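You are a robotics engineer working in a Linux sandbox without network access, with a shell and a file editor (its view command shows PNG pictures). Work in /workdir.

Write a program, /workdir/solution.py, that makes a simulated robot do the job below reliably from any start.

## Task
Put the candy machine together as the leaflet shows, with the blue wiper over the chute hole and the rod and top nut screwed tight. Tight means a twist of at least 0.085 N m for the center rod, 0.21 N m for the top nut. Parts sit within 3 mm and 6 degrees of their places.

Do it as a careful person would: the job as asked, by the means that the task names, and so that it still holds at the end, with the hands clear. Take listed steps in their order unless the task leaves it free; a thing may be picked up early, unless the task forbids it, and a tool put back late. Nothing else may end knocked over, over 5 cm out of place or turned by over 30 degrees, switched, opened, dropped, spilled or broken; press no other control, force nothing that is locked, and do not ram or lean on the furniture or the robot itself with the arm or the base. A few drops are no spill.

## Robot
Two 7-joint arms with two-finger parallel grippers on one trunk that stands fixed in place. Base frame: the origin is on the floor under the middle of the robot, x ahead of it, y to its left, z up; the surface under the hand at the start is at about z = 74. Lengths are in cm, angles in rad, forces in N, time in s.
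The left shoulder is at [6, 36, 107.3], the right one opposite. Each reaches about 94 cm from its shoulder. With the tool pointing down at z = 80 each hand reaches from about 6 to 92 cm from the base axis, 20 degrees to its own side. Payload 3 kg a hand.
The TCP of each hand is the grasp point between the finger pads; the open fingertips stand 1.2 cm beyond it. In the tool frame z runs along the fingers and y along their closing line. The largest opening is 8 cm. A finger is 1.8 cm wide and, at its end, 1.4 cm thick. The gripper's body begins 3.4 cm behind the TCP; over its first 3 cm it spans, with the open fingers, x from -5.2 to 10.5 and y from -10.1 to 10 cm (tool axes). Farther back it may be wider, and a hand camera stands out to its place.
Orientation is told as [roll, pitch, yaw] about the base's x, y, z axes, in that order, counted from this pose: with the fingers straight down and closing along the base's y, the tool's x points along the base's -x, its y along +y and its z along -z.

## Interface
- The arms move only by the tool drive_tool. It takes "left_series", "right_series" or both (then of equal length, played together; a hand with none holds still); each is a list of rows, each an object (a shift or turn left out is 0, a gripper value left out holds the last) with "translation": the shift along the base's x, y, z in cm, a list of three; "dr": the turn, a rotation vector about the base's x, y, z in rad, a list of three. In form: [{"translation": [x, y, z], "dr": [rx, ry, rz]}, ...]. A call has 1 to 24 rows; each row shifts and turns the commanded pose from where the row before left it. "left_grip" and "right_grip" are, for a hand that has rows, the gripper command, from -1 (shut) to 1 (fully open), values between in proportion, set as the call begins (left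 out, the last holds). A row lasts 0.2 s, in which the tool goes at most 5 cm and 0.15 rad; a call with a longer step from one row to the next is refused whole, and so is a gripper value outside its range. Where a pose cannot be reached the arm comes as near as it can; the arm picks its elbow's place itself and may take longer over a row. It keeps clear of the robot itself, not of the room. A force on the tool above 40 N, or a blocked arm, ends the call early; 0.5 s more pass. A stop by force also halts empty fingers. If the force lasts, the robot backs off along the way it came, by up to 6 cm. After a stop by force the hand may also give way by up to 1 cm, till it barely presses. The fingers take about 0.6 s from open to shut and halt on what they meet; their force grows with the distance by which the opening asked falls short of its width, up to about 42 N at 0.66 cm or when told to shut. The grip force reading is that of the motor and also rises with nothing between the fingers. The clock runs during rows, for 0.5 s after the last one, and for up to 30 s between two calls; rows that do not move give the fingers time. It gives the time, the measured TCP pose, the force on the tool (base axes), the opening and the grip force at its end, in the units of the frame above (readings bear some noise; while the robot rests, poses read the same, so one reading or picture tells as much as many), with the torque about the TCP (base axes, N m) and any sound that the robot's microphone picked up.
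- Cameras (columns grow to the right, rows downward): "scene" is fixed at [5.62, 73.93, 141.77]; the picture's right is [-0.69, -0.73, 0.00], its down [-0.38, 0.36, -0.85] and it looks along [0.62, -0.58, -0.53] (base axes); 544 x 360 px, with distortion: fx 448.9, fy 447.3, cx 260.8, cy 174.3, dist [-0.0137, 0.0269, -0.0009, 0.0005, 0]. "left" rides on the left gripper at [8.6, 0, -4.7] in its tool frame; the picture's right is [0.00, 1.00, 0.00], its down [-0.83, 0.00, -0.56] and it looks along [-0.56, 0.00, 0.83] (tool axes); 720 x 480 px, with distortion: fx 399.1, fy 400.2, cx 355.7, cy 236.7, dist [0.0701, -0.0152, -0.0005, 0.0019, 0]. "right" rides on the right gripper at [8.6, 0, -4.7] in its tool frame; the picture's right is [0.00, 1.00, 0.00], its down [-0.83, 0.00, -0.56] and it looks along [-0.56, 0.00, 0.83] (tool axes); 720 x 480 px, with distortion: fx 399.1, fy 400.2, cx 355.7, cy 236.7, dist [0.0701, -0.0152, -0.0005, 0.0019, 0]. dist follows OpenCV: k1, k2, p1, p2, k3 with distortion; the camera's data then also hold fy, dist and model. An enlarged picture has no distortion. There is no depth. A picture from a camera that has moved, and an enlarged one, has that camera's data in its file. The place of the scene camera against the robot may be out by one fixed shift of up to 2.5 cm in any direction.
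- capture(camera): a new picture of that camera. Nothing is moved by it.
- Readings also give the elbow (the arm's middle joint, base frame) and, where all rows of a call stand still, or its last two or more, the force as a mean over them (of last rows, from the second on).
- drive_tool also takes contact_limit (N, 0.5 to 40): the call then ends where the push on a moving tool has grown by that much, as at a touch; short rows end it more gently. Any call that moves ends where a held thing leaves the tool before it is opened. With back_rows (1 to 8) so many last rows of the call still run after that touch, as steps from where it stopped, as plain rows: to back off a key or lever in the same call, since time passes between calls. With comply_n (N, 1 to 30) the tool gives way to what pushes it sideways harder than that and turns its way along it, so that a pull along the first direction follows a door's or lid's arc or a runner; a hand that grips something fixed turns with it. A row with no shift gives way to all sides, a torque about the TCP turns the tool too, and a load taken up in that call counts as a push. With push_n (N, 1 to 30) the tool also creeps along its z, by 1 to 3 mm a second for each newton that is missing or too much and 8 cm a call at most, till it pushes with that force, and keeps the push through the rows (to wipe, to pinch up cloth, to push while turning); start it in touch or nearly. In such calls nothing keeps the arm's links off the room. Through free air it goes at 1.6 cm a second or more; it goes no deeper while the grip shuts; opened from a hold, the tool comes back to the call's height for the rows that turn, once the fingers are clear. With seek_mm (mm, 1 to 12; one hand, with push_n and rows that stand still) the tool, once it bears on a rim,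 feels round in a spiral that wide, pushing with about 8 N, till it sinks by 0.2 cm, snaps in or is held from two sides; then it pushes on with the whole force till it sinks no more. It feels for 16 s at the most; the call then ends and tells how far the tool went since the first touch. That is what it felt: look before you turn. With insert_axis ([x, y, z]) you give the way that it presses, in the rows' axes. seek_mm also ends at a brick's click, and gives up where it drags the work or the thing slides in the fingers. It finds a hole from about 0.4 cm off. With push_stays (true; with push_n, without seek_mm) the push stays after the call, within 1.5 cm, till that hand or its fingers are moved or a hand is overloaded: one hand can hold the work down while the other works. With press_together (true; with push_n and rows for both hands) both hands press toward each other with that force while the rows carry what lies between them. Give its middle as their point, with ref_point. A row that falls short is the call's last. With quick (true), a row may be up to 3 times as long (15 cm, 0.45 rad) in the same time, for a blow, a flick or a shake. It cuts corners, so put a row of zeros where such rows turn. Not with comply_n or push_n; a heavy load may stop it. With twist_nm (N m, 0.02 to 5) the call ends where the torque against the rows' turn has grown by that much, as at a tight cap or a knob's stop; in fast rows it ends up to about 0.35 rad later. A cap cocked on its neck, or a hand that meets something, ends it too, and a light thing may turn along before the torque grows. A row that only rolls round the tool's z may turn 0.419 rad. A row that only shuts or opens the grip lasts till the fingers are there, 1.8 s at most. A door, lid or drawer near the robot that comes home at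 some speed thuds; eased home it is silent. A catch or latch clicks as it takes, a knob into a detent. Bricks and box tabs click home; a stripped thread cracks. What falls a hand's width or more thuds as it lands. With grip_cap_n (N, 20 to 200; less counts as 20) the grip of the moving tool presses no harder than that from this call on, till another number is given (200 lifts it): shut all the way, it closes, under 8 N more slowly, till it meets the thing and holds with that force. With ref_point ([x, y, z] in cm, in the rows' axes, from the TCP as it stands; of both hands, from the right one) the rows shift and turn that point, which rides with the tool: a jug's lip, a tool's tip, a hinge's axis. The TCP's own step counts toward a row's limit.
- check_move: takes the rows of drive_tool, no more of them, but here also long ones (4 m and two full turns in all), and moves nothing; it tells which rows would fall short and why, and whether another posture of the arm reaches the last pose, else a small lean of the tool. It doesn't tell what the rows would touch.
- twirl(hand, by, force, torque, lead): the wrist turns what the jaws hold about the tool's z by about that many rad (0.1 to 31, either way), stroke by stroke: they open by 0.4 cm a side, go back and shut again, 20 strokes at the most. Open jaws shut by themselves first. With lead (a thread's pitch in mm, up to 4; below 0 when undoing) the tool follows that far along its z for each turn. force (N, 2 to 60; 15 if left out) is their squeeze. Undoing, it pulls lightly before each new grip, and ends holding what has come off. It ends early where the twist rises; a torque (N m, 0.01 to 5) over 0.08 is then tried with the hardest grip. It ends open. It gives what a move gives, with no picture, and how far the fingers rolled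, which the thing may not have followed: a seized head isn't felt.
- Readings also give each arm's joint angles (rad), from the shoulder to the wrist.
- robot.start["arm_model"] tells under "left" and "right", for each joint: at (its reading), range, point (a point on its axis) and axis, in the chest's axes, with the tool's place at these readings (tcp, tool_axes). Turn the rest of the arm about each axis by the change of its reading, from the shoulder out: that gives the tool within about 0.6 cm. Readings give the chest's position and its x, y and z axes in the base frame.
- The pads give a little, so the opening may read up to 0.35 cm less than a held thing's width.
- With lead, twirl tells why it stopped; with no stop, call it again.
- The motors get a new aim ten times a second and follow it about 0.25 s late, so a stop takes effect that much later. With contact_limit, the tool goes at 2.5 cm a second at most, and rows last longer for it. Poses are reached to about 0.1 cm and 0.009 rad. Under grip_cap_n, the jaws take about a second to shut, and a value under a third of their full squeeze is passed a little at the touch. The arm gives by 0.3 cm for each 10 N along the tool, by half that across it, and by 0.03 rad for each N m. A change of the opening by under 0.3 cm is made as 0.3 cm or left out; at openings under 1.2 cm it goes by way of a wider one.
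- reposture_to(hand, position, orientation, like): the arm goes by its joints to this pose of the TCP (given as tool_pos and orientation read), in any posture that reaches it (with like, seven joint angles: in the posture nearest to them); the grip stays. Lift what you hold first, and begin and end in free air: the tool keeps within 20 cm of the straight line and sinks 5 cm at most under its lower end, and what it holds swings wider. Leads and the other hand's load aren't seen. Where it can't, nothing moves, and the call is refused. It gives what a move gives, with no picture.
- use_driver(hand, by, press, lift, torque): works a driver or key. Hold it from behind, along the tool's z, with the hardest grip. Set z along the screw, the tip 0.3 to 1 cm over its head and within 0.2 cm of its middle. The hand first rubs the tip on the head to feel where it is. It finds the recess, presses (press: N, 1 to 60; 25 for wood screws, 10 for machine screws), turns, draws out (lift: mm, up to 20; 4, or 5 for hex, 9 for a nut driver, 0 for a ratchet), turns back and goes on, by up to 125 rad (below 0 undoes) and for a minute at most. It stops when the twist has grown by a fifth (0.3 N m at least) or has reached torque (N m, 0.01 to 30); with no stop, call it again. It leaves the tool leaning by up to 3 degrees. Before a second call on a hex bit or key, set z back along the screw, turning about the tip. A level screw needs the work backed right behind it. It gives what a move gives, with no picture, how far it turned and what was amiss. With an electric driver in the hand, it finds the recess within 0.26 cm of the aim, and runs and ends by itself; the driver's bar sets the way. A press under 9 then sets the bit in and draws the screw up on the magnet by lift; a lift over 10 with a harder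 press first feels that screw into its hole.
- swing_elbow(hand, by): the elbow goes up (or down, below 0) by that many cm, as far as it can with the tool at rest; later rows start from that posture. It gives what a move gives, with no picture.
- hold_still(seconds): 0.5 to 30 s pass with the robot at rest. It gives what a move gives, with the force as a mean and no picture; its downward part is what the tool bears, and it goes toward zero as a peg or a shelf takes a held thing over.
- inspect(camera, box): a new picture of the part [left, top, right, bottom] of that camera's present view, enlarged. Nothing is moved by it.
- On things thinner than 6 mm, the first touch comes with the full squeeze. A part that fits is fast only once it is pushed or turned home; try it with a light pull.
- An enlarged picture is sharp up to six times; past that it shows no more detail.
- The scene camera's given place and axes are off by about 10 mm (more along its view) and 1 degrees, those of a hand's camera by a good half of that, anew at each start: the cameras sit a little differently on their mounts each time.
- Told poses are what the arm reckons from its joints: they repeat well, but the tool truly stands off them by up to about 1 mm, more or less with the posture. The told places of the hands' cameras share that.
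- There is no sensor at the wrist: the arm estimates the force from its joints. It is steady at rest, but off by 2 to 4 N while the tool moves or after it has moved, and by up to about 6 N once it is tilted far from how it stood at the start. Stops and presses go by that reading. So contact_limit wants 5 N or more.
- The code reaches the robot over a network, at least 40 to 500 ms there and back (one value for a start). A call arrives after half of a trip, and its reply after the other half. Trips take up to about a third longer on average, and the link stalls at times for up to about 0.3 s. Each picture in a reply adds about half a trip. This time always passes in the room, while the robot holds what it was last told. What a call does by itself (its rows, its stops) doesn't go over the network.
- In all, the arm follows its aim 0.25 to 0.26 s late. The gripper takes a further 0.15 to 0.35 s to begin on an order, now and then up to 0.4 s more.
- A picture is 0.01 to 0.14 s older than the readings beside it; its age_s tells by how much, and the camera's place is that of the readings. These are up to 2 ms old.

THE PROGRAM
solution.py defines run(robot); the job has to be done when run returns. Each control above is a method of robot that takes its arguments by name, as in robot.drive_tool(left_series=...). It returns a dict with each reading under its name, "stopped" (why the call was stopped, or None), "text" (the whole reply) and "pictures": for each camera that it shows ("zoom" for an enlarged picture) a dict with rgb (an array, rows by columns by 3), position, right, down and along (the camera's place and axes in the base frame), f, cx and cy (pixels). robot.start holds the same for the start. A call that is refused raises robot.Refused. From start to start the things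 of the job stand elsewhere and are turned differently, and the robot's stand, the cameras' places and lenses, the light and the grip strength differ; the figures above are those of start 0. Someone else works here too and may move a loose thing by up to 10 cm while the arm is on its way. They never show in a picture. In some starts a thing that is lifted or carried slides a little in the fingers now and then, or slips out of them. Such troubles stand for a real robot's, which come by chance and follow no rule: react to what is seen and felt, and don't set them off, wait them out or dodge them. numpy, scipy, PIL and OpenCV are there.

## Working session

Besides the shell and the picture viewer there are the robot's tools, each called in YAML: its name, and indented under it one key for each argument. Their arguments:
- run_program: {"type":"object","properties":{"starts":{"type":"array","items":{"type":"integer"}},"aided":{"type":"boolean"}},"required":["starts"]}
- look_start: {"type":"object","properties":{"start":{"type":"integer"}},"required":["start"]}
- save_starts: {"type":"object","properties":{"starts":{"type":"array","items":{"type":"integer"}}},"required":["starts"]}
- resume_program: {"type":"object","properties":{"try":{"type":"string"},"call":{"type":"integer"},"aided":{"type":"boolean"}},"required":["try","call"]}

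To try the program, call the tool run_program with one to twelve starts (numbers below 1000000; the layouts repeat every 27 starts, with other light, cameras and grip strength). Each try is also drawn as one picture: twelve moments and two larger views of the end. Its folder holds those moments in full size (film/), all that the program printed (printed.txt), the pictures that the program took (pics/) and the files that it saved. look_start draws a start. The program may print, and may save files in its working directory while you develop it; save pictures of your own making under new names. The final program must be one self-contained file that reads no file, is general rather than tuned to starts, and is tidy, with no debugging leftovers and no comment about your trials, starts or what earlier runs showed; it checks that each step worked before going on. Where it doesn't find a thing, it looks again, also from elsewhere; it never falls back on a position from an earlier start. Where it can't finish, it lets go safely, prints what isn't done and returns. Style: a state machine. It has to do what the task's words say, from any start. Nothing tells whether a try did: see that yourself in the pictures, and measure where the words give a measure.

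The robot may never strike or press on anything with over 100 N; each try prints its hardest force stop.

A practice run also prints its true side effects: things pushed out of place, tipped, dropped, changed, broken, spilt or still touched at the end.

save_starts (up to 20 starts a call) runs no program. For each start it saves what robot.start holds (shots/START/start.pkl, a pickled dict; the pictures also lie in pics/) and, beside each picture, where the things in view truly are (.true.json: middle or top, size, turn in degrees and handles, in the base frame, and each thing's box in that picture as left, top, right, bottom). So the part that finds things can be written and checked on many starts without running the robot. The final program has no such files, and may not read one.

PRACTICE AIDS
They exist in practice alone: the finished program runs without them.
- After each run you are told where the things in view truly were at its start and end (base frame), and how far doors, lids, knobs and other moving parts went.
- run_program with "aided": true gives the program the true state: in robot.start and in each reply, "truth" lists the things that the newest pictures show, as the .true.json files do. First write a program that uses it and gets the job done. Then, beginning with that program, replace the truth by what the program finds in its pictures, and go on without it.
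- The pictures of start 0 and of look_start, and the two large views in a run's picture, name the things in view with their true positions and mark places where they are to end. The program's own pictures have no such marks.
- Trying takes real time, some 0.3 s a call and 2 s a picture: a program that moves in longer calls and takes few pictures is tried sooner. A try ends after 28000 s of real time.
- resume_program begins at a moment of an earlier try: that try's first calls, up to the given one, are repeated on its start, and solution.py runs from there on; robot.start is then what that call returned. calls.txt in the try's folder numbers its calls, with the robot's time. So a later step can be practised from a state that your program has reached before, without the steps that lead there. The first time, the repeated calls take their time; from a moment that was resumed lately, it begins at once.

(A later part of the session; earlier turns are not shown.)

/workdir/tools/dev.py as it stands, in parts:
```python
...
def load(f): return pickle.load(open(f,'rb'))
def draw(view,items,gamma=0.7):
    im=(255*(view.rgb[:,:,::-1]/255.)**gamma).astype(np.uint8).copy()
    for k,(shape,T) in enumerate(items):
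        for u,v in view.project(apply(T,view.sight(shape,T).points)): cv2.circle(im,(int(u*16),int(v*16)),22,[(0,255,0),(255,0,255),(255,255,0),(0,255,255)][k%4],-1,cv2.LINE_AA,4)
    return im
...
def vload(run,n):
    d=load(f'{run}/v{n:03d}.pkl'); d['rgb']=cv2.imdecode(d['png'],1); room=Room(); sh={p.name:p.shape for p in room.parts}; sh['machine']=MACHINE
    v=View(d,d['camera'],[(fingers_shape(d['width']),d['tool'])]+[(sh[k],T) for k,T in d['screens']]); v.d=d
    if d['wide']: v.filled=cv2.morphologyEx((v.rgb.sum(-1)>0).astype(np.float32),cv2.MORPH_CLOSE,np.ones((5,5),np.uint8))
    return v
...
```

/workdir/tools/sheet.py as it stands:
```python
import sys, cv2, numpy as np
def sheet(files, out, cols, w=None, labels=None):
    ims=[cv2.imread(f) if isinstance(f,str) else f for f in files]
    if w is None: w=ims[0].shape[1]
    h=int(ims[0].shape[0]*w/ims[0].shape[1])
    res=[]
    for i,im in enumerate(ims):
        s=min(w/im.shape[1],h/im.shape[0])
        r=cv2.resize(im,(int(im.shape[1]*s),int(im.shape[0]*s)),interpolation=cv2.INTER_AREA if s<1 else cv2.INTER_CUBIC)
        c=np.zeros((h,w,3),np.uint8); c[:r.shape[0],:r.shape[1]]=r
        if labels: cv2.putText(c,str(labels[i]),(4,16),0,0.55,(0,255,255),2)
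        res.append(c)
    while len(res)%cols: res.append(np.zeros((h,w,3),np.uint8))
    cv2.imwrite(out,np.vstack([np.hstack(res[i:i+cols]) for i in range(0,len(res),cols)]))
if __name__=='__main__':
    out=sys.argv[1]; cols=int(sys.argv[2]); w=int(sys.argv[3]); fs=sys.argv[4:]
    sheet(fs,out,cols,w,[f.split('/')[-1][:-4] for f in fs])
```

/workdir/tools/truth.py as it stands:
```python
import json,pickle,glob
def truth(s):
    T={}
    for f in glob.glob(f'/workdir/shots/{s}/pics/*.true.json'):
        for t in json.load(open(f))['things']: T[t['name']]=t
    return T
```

```bash
cd /workdir && grep -n -B9 "DROP trouble" runs/024_start15/log.txt | cut -c1-190; grep -n "SOUND" runs/024_start15/log.txt | tail -3; echo; grep -n -B3 "DROP trouble" runs/024_start3/log.txt | grep -v "drive\|go True" | cut -c1-190; grep -n "STOP\|leant" runs/024_*/log.txt | cut -c1-220; tail -5 runs/024_start15/calls.txt
```

```text
285-    r drive3 contact_limit=7.0 c336 t=446 at [ 68.72 -13.78  78.53] w=5.12 g=0 F=[ 1.1  2.5 -0.6] M=[-0.22  0.11  0.05] e=-11 off [0.03 0.07 0.06]  
286-    r drive4 contact_limit=7.0 c337 t=448 at [ 68.57 -13.93  78.  ] w=5.12 g=0 F=[-0.3  3.   0.1] M=[-0.17 -0.04  0.08] e=-11 off [-0.05  0.06 -0.03]  
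287-    r drive3 contact_limit=7.0 c338 t=449 at [ 68.66 -14.02  77.69] w=5.12 g=0 F=[0.5 2.6 1. ] M=[-0.08  0.07  0.06] e=-11 off [-0.01  0.03  0.01]  
288-    r drive1 right_grip=-1.0 grip_cap_n=40 c339 t=451 at [ 68.66 -14.02  77.7 ] w=3.23 g=40 F=[0.5 2.7 0.9] M=[-0.1   0.05  0.06] e=-11 off [-0.01  0.03  0.02]  
289- > lift_clear
290-    r drive5 contact_limit=15 c340 t=452 at [ 68.69 -14.02  79.23] w=3.23 g=41 F=[ 1.6  2.4 -1.1] M=[-0.17  0.24 -0.19] e=-11 off [0.02 0.03 0.05]  
291-    r drive4  c341 t=454 at [ 68.74 -13.53  83.18] w=3.23 g=41 F=[ 1.7  2.9 -0.7] M=[-0.22  0.24 -0.02] e=-11 off [0.02 0.   0.05]  
292-  refine wheel v[56] s=0.92 [ 68.752 -13.424  80.446] lean 0.2@-170 yaw 25.3 d [ 0.032  0.09  -0.017] r [ 0.3 -0.1 -0.1] (0.1s)
293-  search wheel v[56] s=0.92 [ 68.752 -13.424  80.446] lean 0.2@-170 yaw 25.3 d [ 0.032  0.09  -0.017] r [ 0.3 -0.1 -0.1] (0.6s)
294:DROP trouble wheel the wheel slipped out of the fingers
--
376-    l go True [75.8 50.6 92. ] lean 4 yaw 77 off 0.08 swing 4 j=[-0.1  0.6 -0.1  1.6  0.1  0.9  1.1]
377-  refine globe v[69] s=0.97 [76.482 48.752 74.877] lean 9.4@90 yaw -2.7 d [-0.155  0.101 -0.017] r [ 0.6  1.1 -4. ] (0.2s)
378-    l drive10 contact_limit=7.0 c436 t=586 at [76.32 50.71 87.53] w=7.20 g=0 F=[ 1.3  0.2 -0.1] M=[-0.08  0.01  0.27] e=4 off [0.   0.11 0.01]  
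379-    l drive3 contact_limit=7.0 c437 t=587 at [76.33 50.57 86.82] w=7.20 g=0 F=[1.1 0.1 0.1] M=[-0.03 -0.11  0.25] e=4 off [-0.06  0.07 -0.  ]  
380-    l drive4 contact_limit=7.0 c438 t=589 at [76.46 50.6  86.33] w=7.20 g=0 F=[0.3 0.  0.4] M=[-0.07 -0.25  0.32] e=4 off [-0.03  0.08 -0.04]  
381-    l drive3 contact_limit=7.0 c439 t=590 at [76.48 50.59 86.02] w=7.20 g=0 F=[0.5 0.  0. ] M=[ 0.   -0.18  0.35] e=4 off [-0.03  0.08 -0.01]  
382-    l drive1 left_grip=-1.0 grip_cap_n=25 c440 t=592 at [76.48 50.6  86.03] w=5.35 g=22 F=[ 0.3  0.1 -0.1] M=[-0.02 -0.21  0.35] e=4 off [-0.03  0.09  0.  ]  
383- > lift_clear
384-    l drive5 contact_limit=15 c441 t=593 at [76.52 50.59 87.55] w=5.35 g=22 F=[ 0.1 -1.  -3.4] M=[ 0.13 -0.14  0.03] e=4 off [0.01 0.08 0.02]  
385:DROP trouble globe the globe slipped out of the fingers
224:    SOUND ['heard: thud']
260:    SOUND ['heard: thud']
387:    SOUND ['heard: thud, thud']

144-  refine rod v[31] s=0.20 [ 79.348 -31.485  74.79 ] lean 1.0@-175 yaw 2.9 d [ 0.05   0.052 -0.003] r [ 0.3 -1.   0. ] (0.1s)
145:DROP trouble rod the rod is no longer where it was
--
189-  refine wiper v[38] s=0.22 [ 70.107 -37.671  74.581] lean 11.0@-86 yaw -179.9 d [ 0.024 -0.01   0.004] r [0.1 0.6 1. ] (0.1s)
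190:DROP trouble wiper the wiper is no longer where it was
--
200-  refine wheel v[39] s=0.25 [64.515 -9.03  74.827] lean 1.8@4 yaw -11.7 d [ 0.015 -0.066 -0.013] r [-0.2  1.2 -0.9] (0.1s)
201:DROP trouble wheel the wheel is no longer where it was
runs/024_start12/log.txt:191:    r drive4 right_grip=-0.28 c226 t=267 at [74.25 -6.75 96.75] w=2.88 g=0 F=[ 0.9 -0.3 -0.2] M=[-0.08 -0.07 -0.2 ] e=-15 off [  0.18 -13.24  -0.94] STOP it fell short ['heard: thud']
runs/024_start12/log.txt:264:    r drive4 right_grip=-0.01749999999999996 c309 t=374 at [73.4  -4.76 91.22] w=3.93 g=0 F=[ 0.2 -0.1 -0.9] M=[-0.11  0.05  0.01] e=-12 off [-0.17 -3.62 -0.44] STOP it fell short ['heard: th
runs/024_start12/log.txt:293:    r drive3 right_grip=0.18500000000000005 c344 t=421 at [74.35  7.96 93.3 ] w=4.74 g=0 F=[-0.5  0.   0.4] M=[ 0.01  0.02 -0.17] e=-20 off [ 0.3  -2.25 -0.45] STOP it fell short 
runs/024_start15/log.txt:152:    r drive4 right_grip=0.04249999999999998 c181 t=229 at [74.74 -1.14 99.25] w=4.17 g=0 F=[0.  1.3 0.4] M=[-0.11  0.1   0.  ] e=-16 off [ 0.67 -6.32 -2.16] STOP it fell short ['heard: thud']
runs/024_start3/log.txt:222:    l drive4 left_grip=0.8075000000000001 c244 t=347 at [79.14 10.55 99.35] w=7.23 g=0 F=[-0.6 -1.1 -1.5] M=[-0.1   0.27  0.  ] e=-11 off [ 0.22  5.35 -2.77] STOP it fell short ['heard: thud']
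runs/024_start7/log.txt:152:    r drive4 right_grip=0.030000000000000027 c181 t=222 at [74.28 -5.53 95.21] w=4.10 g=0 F=[ 1.3 -1.9 -1.8] M=[ 0.03  0.04 -0.15] e=-15 off [-3.4  -7.75 -4.32] STOP it fell short ['heard: thu
runs/024_start7/log.txt:217:    r drive4 right_grip=-0.09250000000000003 c257 t=321 at [82.24 -8.7  92.48] w=3.65 g=0 F=[ 1.2 -1.7 -0.5] M=[ 0.23  0.12 -0.14] e=-13 off [  2.17 -13.93  -1.19] STOP it fell short 
runs/024_start7/log.txt:251:    r drive4 right_grip=-0.01749999999999996 c296 t=378 at [75.93 -8.44 91.55] w=3.94 g=0 F=[ 1.  -1.1 -0.1] M=[ 0.12  0.02 -0.08] e=-14 off [-0.62 -2.64 -0.23] STOP it fell short ['heard: thu
runs/024_start7/log.txt:319:    l drive4 left_grip=0.7925 c375 t=480 at [79.07 11.65 97.82] w=7.18 g=0 F=[ 1.2 -0.2  1.9] M=[0.08 0.21 0.05] e=-11 off [ 0.11  6.41 -4.34] STOP it fell short ['heard: thud']
runs/024_start7/log.txt:380:    l drive4 left_grip=0.7124999999999999 c445 t=565 at [ 75.91  17.33 106.24] w=6.83 g=0 F=[ 2.9 -0.1  2.6] M=[-0.06  0.43  0.23] e=-10 off [-0.56  1.98 -0.74] STOP it fell short ['heard: thu
442 595.1 s drive_tool
443 596.4 s drive_tool
444 599.4 s drive_tool
445 599.6 s check_move
446 603.2 s drive_tool
```

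View /workdir/runs/024_start12/film.png

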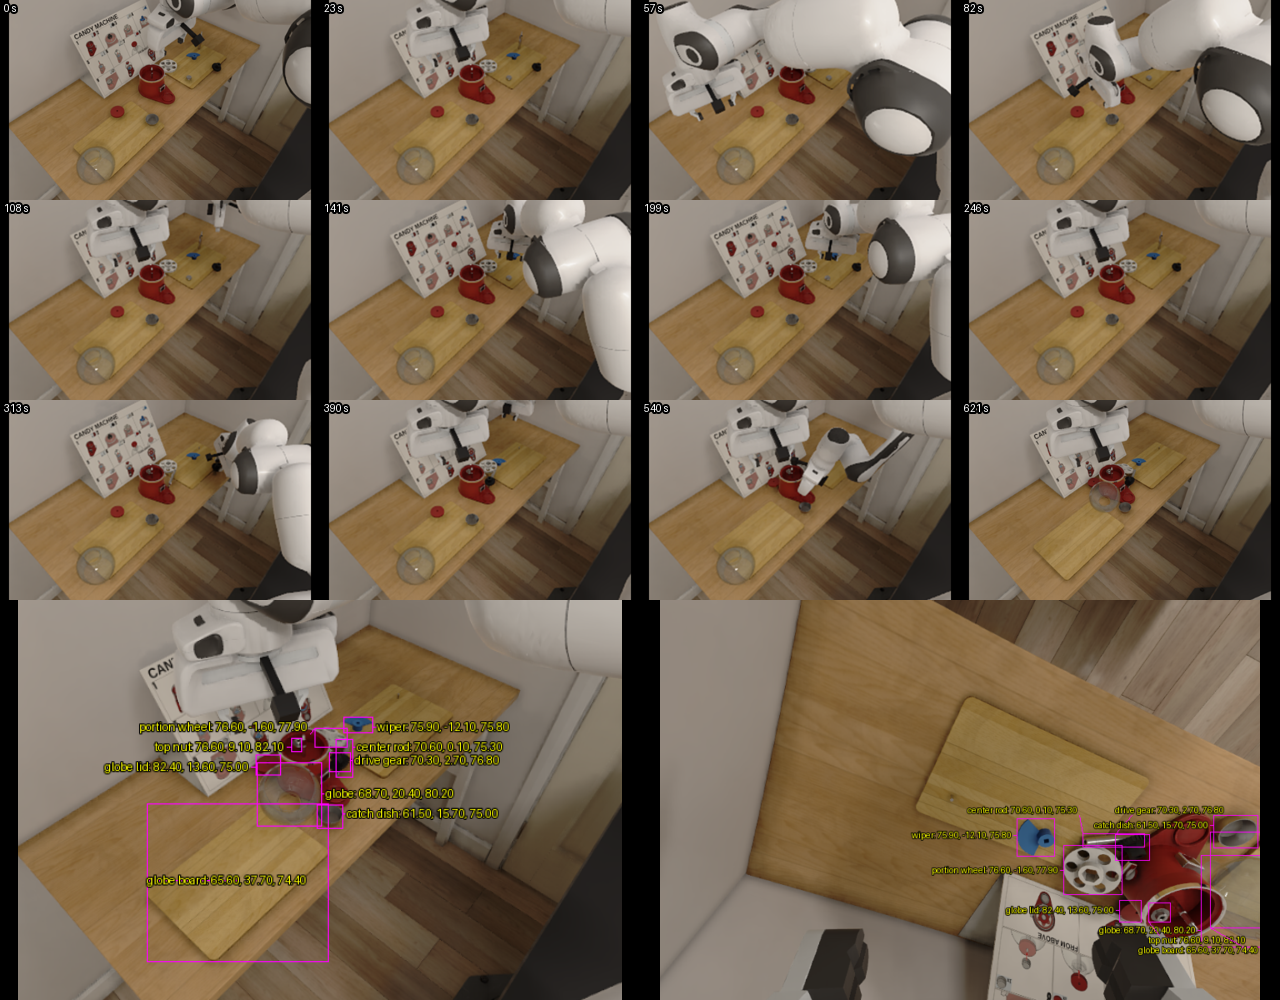

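```bash
cd /workdir
cat > /tmp/s1.py <<'E'
from dev import *
ims=[]
for f in sorted(glob.glob('/workdir/runs/024_*/drop*.pkl')):
    d=load(f); run=f.rsplit('/',1)[0]
    if 40<d['truth']['tilt']<170:
        print(f[-24:],d['name'],d['truth']['tilt'],d['wide'],d['close'])
        ims.append(cv2.resize(draw(vload(run,d['close'][0]),[]),(360,240)))
        if d['name']=='rod': ims.append(cv2.resize(draw(vload(run,d['wide'][0]),[]),(360,240)))
ims+=[0*ims[0]]*(-len(ims)%4)
cv2.imwrite('/tmp/o.png',np.vstack([np.hstack(ims[i:i+4]) for i in range(0,len(ims),4)]))
E
tools/py /tmp/s1.py; sed -n 1,60p tools/bench_rec.py
```

```text
/024_start12/drop041.pkl rod 101 [39, 40] [41, 42]
/024_start12/drop077.pkl globe 158 [75, 76] [77, 78]
/024_start15/drop041.pkl rod 83 [39, 40] [41, 42]
/024_start15/drop047.pkl gear 120 [45, 46] [47, 48]
s/024_start3/drop029.pkl nut 131 [27, 28] [29, 30]
s/024_start3/drop036.pkl gear 124 [34, 35] [36, 37]
s/024_start3/drop044.pkl lid 108 [42, 43] [44, 45]
s/024_start7/drop047.pkl gear 120 [45, 46] [47, 48]
from dev import *
import os, multiprocessing as mp
def cases(pat):
    out=[]
    for f in sorted(glob.glob(f'/workdir/runs/{pat}/f*_recognise.pkl')):
        d=load(f); d['run']=os.path.dirname(f); out.append(d)
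    return out
def one(d):
    n=int(d['run'].split('start')[-1])%27; views=[vload(d['run'],k) for k in d['views']]
    room=Room(); room.machine=room.frame=views[0].d['machine']; part=room.part(d['name'])
    t=np.array(truth(n)[NAMES[part.name]]['centre']); near=norm((t-d['guess'])[:2])<4
    t0=time.process_time(); fit=recognise(room,part,d['guess'],views)
    err=apply(fit.pose,part.shape.middle)-t
    return (d['name'],near,f"{os.path.basename(d['run'])} v{d['views'][0]} {d['name']:6s} {'TRUE ' if near else 'other'} old {d['support']:.2f} new {fit.support:.2f} lean {np.degrees(lean_of(fit.pose)):.0f} err {err.round(2)} {time.process_time()-t0:.1f}s",fit.support,lean_of(fit.pose))
if __name__=='__main__':
    C=[c for p in sys.argv[1].split(',') for c in cases(p) if len(sys.argv)<3 or c['name'] in sys.argv[2].split(',')]
    with mp.Pool(2) as P: R=P.map(one,C,1)
    for name in NAMES:
        for near in (True,False):
            S=sorted([r for r in R if r[0]==name and r[1]==near],key=lambda r:r[3]*(1 if near else -1))
            if S: print(name,near,len(S),np.round([r[3] for r in S[:14]],2)); [print('     ',r[2]) for i,r in enumerate(S) if i<2 or near and r[4]>0.6 and name!='nut']
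```

View /tmp/o.png

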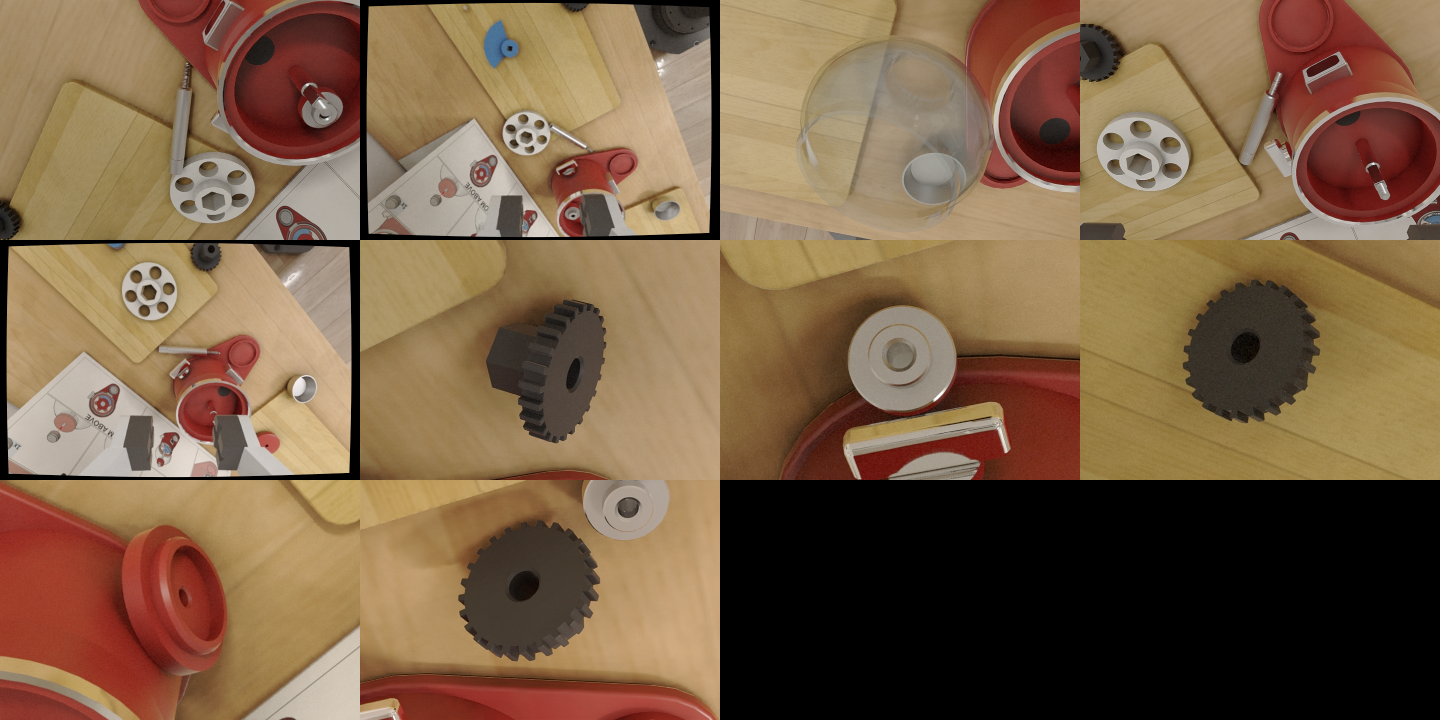

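```bash
cd /workdir && wc -l src/* && ls tools exp runs | head -120
```

```text
  220 src/a_geometry.py
  185 src/b_models.py
  266 src/c_vision.py
  262 src/d_hand.py
  265 src/e_room.py
  227 src/f_plan.py
  151 src/g_find.py
  160 src/h_crew.py
  222 src/i_work.py
  164 src/j_job.py
 2122 total
exp:
common.py
common_old.py
drops.py
e1.py
e10.py
e11.py
e2.py
e3.py
e4.py
e5.py
e6.py
e7.py
e8.py
e9.py
full.py
full2.py

runs:
003_start0
004_start0
005_start0
006_start0
006_start11
006_start4
007_start0
008_start0
008_start1
008_start6
009_start0
009_start1
010_start14
010_start2
010_start20
011_start14
012_start14
013_start14
014_start14
015_start14
016_start14
017_start14
018_start2
019_start0
019_start1
019_start2
019_start22
019_start6
019_start9
020_start0
021_start9
022_start27
022_start28
022_start29
022_start30
022_start31
022_start33
022_start35
022_start40
022_start43
022_start46
022_start49
022_start53
023_start54
023_start56
023_start62
023_start76
024_start12
024_start15
024_start3
024_start7

tools:
ba0.py
bench_rec.py
build.sh
cal.pkl
col.py
dev.py
ed.py
fing.py
fing2.py
fing3.py
geo1.py
geo2.py
geo3.py
lib0.py
py
resume.sh
sheet.py
sim.py
sumlog.py
truth.py
```

```bash
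cd /workdir && cat src/a_geometry* src/b_models*
```

```text
"""Assembles the candy machine of the leaflet with a two-armed robot.

Every part is found by fitting a model of its edges to hand camera pictures. The
same fit tells how a part sits in the fingers and whether it ended in its place.
Lengths are in cm and angles in rad; a pose is a 4 x 4 matrix.
"""
import copy
import itertools
from collections import Counter, namedtuple
from dataclasses import dataclass, replace
from enum import Enum, auto
from functools import cached_property

import cv2
import numpy as np
from scipy.spatial.transform import Rotation

UP = np.array([0.0, 0.0, 1.0])
rad = np.radians
norm = np.linalg.norm
inverse = np.linalg.inv


# ---------------------------------------------------------------- geometry

def unit(v):
    return v / np.maximum(norm(v, axis=-1, keepdims=True), 1e-9)


def dot(a, b):
    return (a * b).sum(-1)


def turn(vector):
    return Rotation.from_rotvec(vector).as_matrix()


def turn_of(matrix):
    return Rotation.from_matrix(matrix[..., :3, :3]).as_rotvec()


def turn_onto(a, b):
    """The shortest rotation that takes direction a to direction b."""
    axis = np.cross(a, b)
    return turn(unit(axis) * np.arctan2(norm(axis), np.dot(a, b)))


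def pose(position=(0, 0, 0), rotation=np.eye(3)):
    T = np.eye(4)
    T[:3, :3], T[:3, 3] = rotation, position
    return T


def spin(angle):
    return pose(rotation=turn(UP * angle))


def lift(height):
    return pose(UP * height)


def apply(T, points):
    return np.asarray(points, float) @ T[:3, :3].T + T[:3, 3]


def shifted(poses, by):
    poses = np.array(poses)
    poses[..., :3, 3] += by
    return poses


def heading(angle):
    return np.array([np.cos(angle), np.sin(angle), 0.0])


def bearing(v):
    return np.arctan2(v[1], v[0])


def wrap(angle, period=2 * np.pi):
    return (angle + period / 2) % period - period / 2


def angle_between(a, b):
    return np.arctan2(norm(np.cross(a, b)), np.dot(a, b))


def lean_of(T):
    """The angle of a pose's z axis from straight up."""
    return angle_between(T[:3, 2], UP)


def levelled(T, height=0.0):
    """The pose set upright about the point at a height on its axis."""
    return pose(apply(T, height * UP) - height * UP) @ spin(bearing(T[:3, 0]))


def polygon(radius, corners, phase=0.0, centre=(0, 0)):
    a = phase + np.arange(corners) * 2 * np.pi / corners
    return np.c_[np.cos(a), np.sin(a)] * radius + centre


def box(x0, x1, y0, y1):
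    return np.array([[x0, y0], [x1, y0], [x1, y1], [x0, y1]], float)


# ---------------------------------------------------------------- shapes

class Region:
    """A filled polygon that answers quickly whether points lie in it."""
    CELL = 0.02

    def __init__(self, outline):
        outline = np.asarray(outline, float)
        self.corner = outline.min(0) - 3 * self.CELL
        cells = (outline - self.corner) / self.CELL
        self.grid = np.zeros(cells.max(0).astype(int)[::-1] + 4, np.uint8)
        cv2.fillPoly(self.grid, [np.round(cells).astype(np.int32)], 1)

    def holds(self, a, b):
        rows, columns = self.grid.shape
        i = np.clip((b - self.corner[1]) / self.CELL + 0.5, 0, rows - 1).astype(int)
        j = np.clip((a - self.corner[0]) / self.CELL + 0.5, 0, columns - 1).astype(int)
        return self.grid[i, j] > 0


class Shape:
    """A solid round its z axis, with prisms added or cut, and the edges that it shows."""

    def __init__(self, radius, height, profile=None, spacing=0.2, keyed=False):
        self.radius, self.height, self.spacing, self.keyed = radius, height, spacing, keyed
        self.middle = UP * height / 2
        self.clarity = 1.0
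        self.lathe = None if profile is None else Region(profile)
        self.prisms, self.blocks = [], []
        self.points, self.tangents = np.zeros((0, 3)), np.zeros((0, 3))
        self.flanks = np.zeros((0, 4))
        self.bulges = []

    def prism(self, outline, z0, z1, solid=True):
        self.prisms.append((Region(outline), z0, z1, solid))
        self.blocks.append([(x, y, z) for x, y in outline for z in (z0, z1)])

    def _edge(self, points, tangents):
        self.points = np.r_[self.points, points]
        self.tangents = np.r_[self.tangents, tangents]

    def _steps(self, length):
        count = max(1, int(round(length / self.spacing)))
        return (np.arange(count)[:, None] + 0.5) / count

    def line(self, a, b):
        a, b = np.array(a, float), np.array(b, float)
        points = a + self._steps(norm(b - a)) * (b - a)
        self._edge(points, np.tile(unit(b - a), (len(points), 1)))

    def outline(self, corners, z):
        for a, b in zip(corners, np.roll(corners, -1, 0)):
            self.line([*a, z], [*b, z])

    def uprights(self, corners, z0, z1):
        for a in corners:
            self.line([*a, z0], [*a, z1])

    def rim(self, r, z, centre=(0, 0), span=(-np.pi, np.pi)):
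        a = span[0] + self._steps(r * (span[1] - span[0]))[:, 0] * (span[1] - span[0])
        c, s = np.cos(a), np.sin(a)
        self._edge(np.c_[centre[0] + r * c, centre[1] + r * s, z + 0 * a], np.c_[-s, c, 0 * a])

    def flank(self, *profile):
        """A round wall, whose outline in a picture depends on the viewpoint."""
        for a, b in itertools.pairwise(np.array(profile, float)):
            points = a + self._steps(norm(b - a)) * (b - a)
            self.flanks = np.r_[self.flanks, np.c_[points, np.tile(unit(b - a), (len(points), 1))]]

    def bulge(self, radius, half_height, centre, z0, z1):
        """An ellipsoid's wall between the heights z0 and z1."""
        self.bulges.append((np.array([radius, radius, half_height]), UP * centre, z0, z1))

    def edges(self, eye):
        """Points and directions of all edges and outlines as seen from eye."""
        r, z, dr, dz = self.flanks.T
        cosine = (dz * r - dr * (z - eye[2])) / (dz * np.hypot(*eye[:2]) + 1e-9)
        points, tangents = [self.points], [self.tangents]
        seen = abs(cosine) < 0.98
        for side in (1, -1):
            a = bearing(eye) + side * np.arccos(cosine[seen])
            c, s = np.cos(a), np.sin(a)
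            points.append(np.c_[r[seen] * c, r[seen] * s, z[seen]])
            tangents.append(np.c_[dr[seen] * c, dr[seen] * s, dz[seen]])
        for axes, centre, z0, z1 in self.bulges:
            to_eye = (eye - centre) / axes
            share = 1 / max(to_eye @ to_eye, 1.01)
            a = 2 * np.pi * self._steps(2 * np.pi * axes[0])
            u, v = turn_onto(UP, unit(to_eye)).T[:2]
            ring = centre + axes * (share * to_eye + np.sqrt(1 - share) * (np.cos(a) * u + np.sin(a) * v))
            kept = (ring[:, 2] > z0) & (ring[:, 2] < z1)
            points.append(ring[kept])
            tangents.append(unit(axes * (np.cos(a) * v - np.sin(a) * u))[kept])
        points, tangents = np.concatenate(points), np.concatenate(tangents)
        return points, tangents, np.arange(len(points)) >= len(self.points)

    def holds(self, points):
        x, y, z = np.moveaxis(points, -1, 0)
        inside = self.lathe.holds(np.hypot(x, y), z) if self.lathe else np.zeros(z.shape, bool)
        for region, z0, z1, solid in self.prisms:
            inside[(z > z0) & (z < z1) & region.holds(x, y)] = solid
        return inside

    def hides(self, points, eye, start=0.0):
        """Whether the solid lies between the points and the eye (all in its own frame)."""
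        rays = unit(eye - points)
        bound = np.hypot(self.radius, self.height / 2)
        closest = ((self.middle - points) * rays).sum(1)
        near = np.maximum(closest - bound, start)
        far = np.maximum(np.minimum(closest + bound, norm(eye - points, axis=1)), near)
        depth = near[:, None] + (far - near)[:, None] * np.linspace(0, 1, 90)
        return self.holds(points[:, None] + depth[..., None] * rays[:, None]).any(1)


# ---------------------------------------------------------------- models of the things

def turned(profile, rims, flanks, spacing, keyed=False):
    """A shape from its profile, with the indices of its sharp rims and its round walls."""
    profile = np.array(profile, float)
    shape = Shape(*profile.max(0), profile, spacing, keyed)
    for i in rims:
        shape.rim(*profile[i])
    for i in flanks:
        shape.flank(profile[i], profile[i + 1])
    return shape


def hexagon(across_flats):
    return polygon(across_flats / np.sqrt(3), 6)


def square(side):
    return polygon(side / np.sqrt(2), 4, np.pi / 4)


def gear_shape():
    shape = Shape(2.45, 2.8, [(0, 0), (2.2, 0), (2.2, 0.78), (0, 0.78)], 0.12, keyed=True)
    hub = hexagon(2.2)
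    shape.prism(hub, 0.7, 2.78)
    shape.prism(polygon(0.55, 24), -1, 4, solid=False)
    shape.uprights(hub, 0.78, 2.78)
    for z in (0.78, 2.78):
        shape.outline(hub, z)
    for z in (0, 2.78):
        shape.rim(0.547, z)
    for a in np.arange(24) * np.pi / 12:
        tooth = box(2.2, 2.44, -0.117, 0.117) @ turn(UP * a)[:2, :2].T
        shape.prism(tooth, 0, 0.78)
        shape.line([*tooth[1], 0], [*tooth[1], 0.78])
        for z in (0, 0.78):
            shape.rim(2.2, z, span=(a + 0.06, a + 0.2))
            for start, end in itertools.pairwise(tooth):
                shape.line([*start, z], [*end, z])
    return shape


def wheel_shape():
    shape = turned([(0, 0), (4.4, 0), (4.4, 1.1), (1.853, 1.1), (1.853, 2.395), (0, 2.395)],
                   [1, 2, 3, 4], [1, 3], 0.2, keyed=True)
    for centre in polygon(3.095, 6):
        shape.prism(polygon(0.98, 24, 0, centre), -1, 3, solid=False)
        shape.rim(0.977, 0, centre)
        shape.rim(0.977, 1.1, centre)
    shape.spacing = 0.1
    hole = hexagon(2.307)
    shape.prism(hole, -1, 3, solid=False)
    shape.outline(hole, 0)
    shape.outline(hole, 2.395)
    shape.uprights(hole, 0, 2.395)
    return shape


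def wiper_shape():
    """The hub stands on the z axis and the fan points along x."""
    shape = turned([(0, 0), (1.3, 0), (1.3, 1.7), (0, 1.7)], [2], [1], 0.1, keyed=True)
    shape.radius = 4.4
    half = 1.043
    shape.prism([(0, 0)] + [4.39 * heading(a)[:2] for a in np.linspace(-half, half, 20)], 0, 0.24)
    shape.prism(square(0.77), -1, 3, solid=False)
    shape.outline(square(0.77), 0)
    shape.outline(square(0.77), 1.7)
    shape.rim(1.3, 0, span=(1.1, 2 * np.pi - 1.1))
    shape.rim(1.3, 0.24, span=(-1, 1))
    shape.spacing = 0.15
    for z in (0, 0.24):
        shape.rim(4.39, z, span=(-half, half))
        for a in (-half, half):
            shape.line(1.3 * heading(a) + UP * z, 4.39 * heading(a) + UP * z)
    return shape


def rod_shape(foot=0.0):
    profile = [(0, 0), (0.697, 0), (0.697, 1.58), (0.697, 8.58), (0.28, 8.58), (0.28, 10.7), (0.2, 10.9), (0, 10.9)]
    shape = turned(np.add(profile, (0, foot)), [], [1, 2, 4], 0.16)
    shape.spacing = 0.07
    for r, z in ((0.697, 0), (0.697, 1.58), (0.697, 8.58), (0.24, 10.85)):
        shape.rim(r, foot + z)
    return shape


def globe_shape():
    """Clear, so it hides nothing and its edges are faint."""
    shape = Shape(6.6, 11.15, None, 0.25)
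    shape.clarity = 0.75
    shape.bulge(6.53, 5.72, 4.41, 1.0, 9.5)
    shape.bulge(6.24, 5.45, 4.41, 1.2, 9.3)
    shape.rim(5.18, 0)
    shape.spacing = 0.14
    for r in (2.39, 2.7):
        shape.rim(r, 11.15)
        shape.flank((r, 9.9), (r, 11.15))
    return shape


def lid_shape():
    shape = turned([(0.357, 0), (2.17, 0), (2.17, 0.59), (2.895, 0.59), (2.895, 1.39), (0.357, 1.595)],
                   [1, 3, 4], [1, 3], 0.14)
    shape.spacing = 0.07
    shape.rim(0.357, 1.595)
    return shape


def nut_shape():
    return turned([(0.3, 0), (0.79, 0), (0.79, 0.63), (1.4, 0.63), (1.4, 1.53), (1.2, 1.99), (0, 2.25), (0, 1.4),
                   (0.3, 1.4)], [0, 1, 3, 4, 5], [1, 3, 4], 0.08)


def dish_shape():
    return turned([(0, 0), (2.097, 0), (2.097, 0.73), (2.7, 2.0), (2.537, 2.0), (1.89, 0.3), (0, 0.3)],
                  [1, 3, 4, 5], [1, 2], 0.14)


SEAT_X, FLOOR_Z, LEDGE_Z, RIM_Z, SQUARE_Z, POST_Z = 9.41, 6.98, 9.56, 10.1, 11.9, 13.1


def machine_shape():
    """The base stands on the table with its post on the z axis and its chute along x."""
    shape = turned([(0, 0), (6.2, 0), (6.2, 0.95), (5.9, 0.95), (5.4, 7.5), (5.7, LEDGE_Z), (5.7, RIM_Z),
                    (5.284, RIM_Z), (5.284, LEDGE_Z), (4.583, LEDGE_Z), (4.583, FLOOR_Z), (0.5, FLOOR_Z),
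                    (0.5, 10.07), (0.3, 10.07), (0.3, POST_Z), (0, POST_Z)], [5, 6, 7, 9], [], 0.25, keyed=True)
    shape.radius = 7.0
    shape.spacing = 0.12
    shape.rim(1.04, FLOOR_Z, (3.1, 0))
    shape.rim(0.506, 10.07)
    shape.flank((0.31, 12.0), (0.31, 12.9))
    shape.prism(square(0.685), 10, SQUARE_Z)
    shape.outline(square(0.685), SQUARE_Z)
    shape.uprights(square(0.685), 10.07, SQUARE_Z)
    shape.prism(box(5, 6.39, -1.6, 1.6), 3.45, 5.49)
    for side in (-1.608, 1.608):
        shape.line([6.39, side, 3.45], [6.39, side, 5.49])
    for z in (3.45, 5.49):
        shape.line([6.39, -1.608, z], [6.39, 1.608, z])
    shape.spacing = 0.2
    for r in (2.237, 2.597):
        shape.rim(r, 1.306, (SEAT_X, 0))
    shape.rim(3.36, 0.32, (SEAT_X, 0), (-1.2, 1.2))
    return shape


LEAFLET_LEAN, LEAFLET_HALF = rad(30), 21.0


def leaflet_shape():
    """Its foot lies along y, and it faces x."""
    shape = Shape(LEAFLET_HALF, 1.0, None, 0.6, keyed=True)
    top = 29.7 * np.array([-np.sin(LEAFLET_LEAN), 0, np.cos(LEAFLET_LEAN)])
    left, right = np.array([[0, -LEAFLET_HALF, 0.3], [0, LEAFLET_HALF, 0.3]])
    for a, b in itertools.pairwise([left + top, left, right, right + top]):
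        shape.line(a, b)
    return shape


def pads_shape(width):
    """The edges of the two dark finger pads in the tool frame, at an opening."""
    shape = Shape(6.0, 0.6, None, 0.05, keyed=True)
    for side in (-1, 1):
        for a, b in (((0.862, 0.949, -0.45), (0.862, 0.949, 0.85)), ((0.89, 0.1, -0.55), (0.89, 0.8, -0.55)),
                     ((-0.89, 0.1, -0.54), (-0.89, 0.72, -0.54)), ((0.72, 0.1, 1.097), (0.72, 0.8, 1.097)),
                     ((0.7, 0.804, -0.583), (-0.7, 0.804, -0.583)), ((-0.35, 0, -0.53), (-0.78, 0, -0.53))):
            shape.line(*((np.array(p) + [0, width / 2, 0]) * [1, side, 1] for p in (a, b)))
    return shape


def fingers_shape(width):
    """The room that the fingers take up in the tool frame, for what they hide."""
    shape = Shape(width / 2 + 3.5, 1.4)
    shape.middle = np.zeros(3)
    for side in (-1, 1):
        for z0, z1, half, inner, outer in ((-0.65, 1.28, 0.95, -0.04, 1.55), (-1.6, -0.6, 1.05, 0.6, 2.1),
                                           (-3.5, -1.6, 1.15, 0.6, 2.9)):
            shape.prism(box(-half, half, side * (width / 2 + inner), side * (width / 2 + outer)), z0, z1)
    return shape


MACHINE = machine_shape()
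FITTED_ROD = rod_shape(SQUARE_Z)
```

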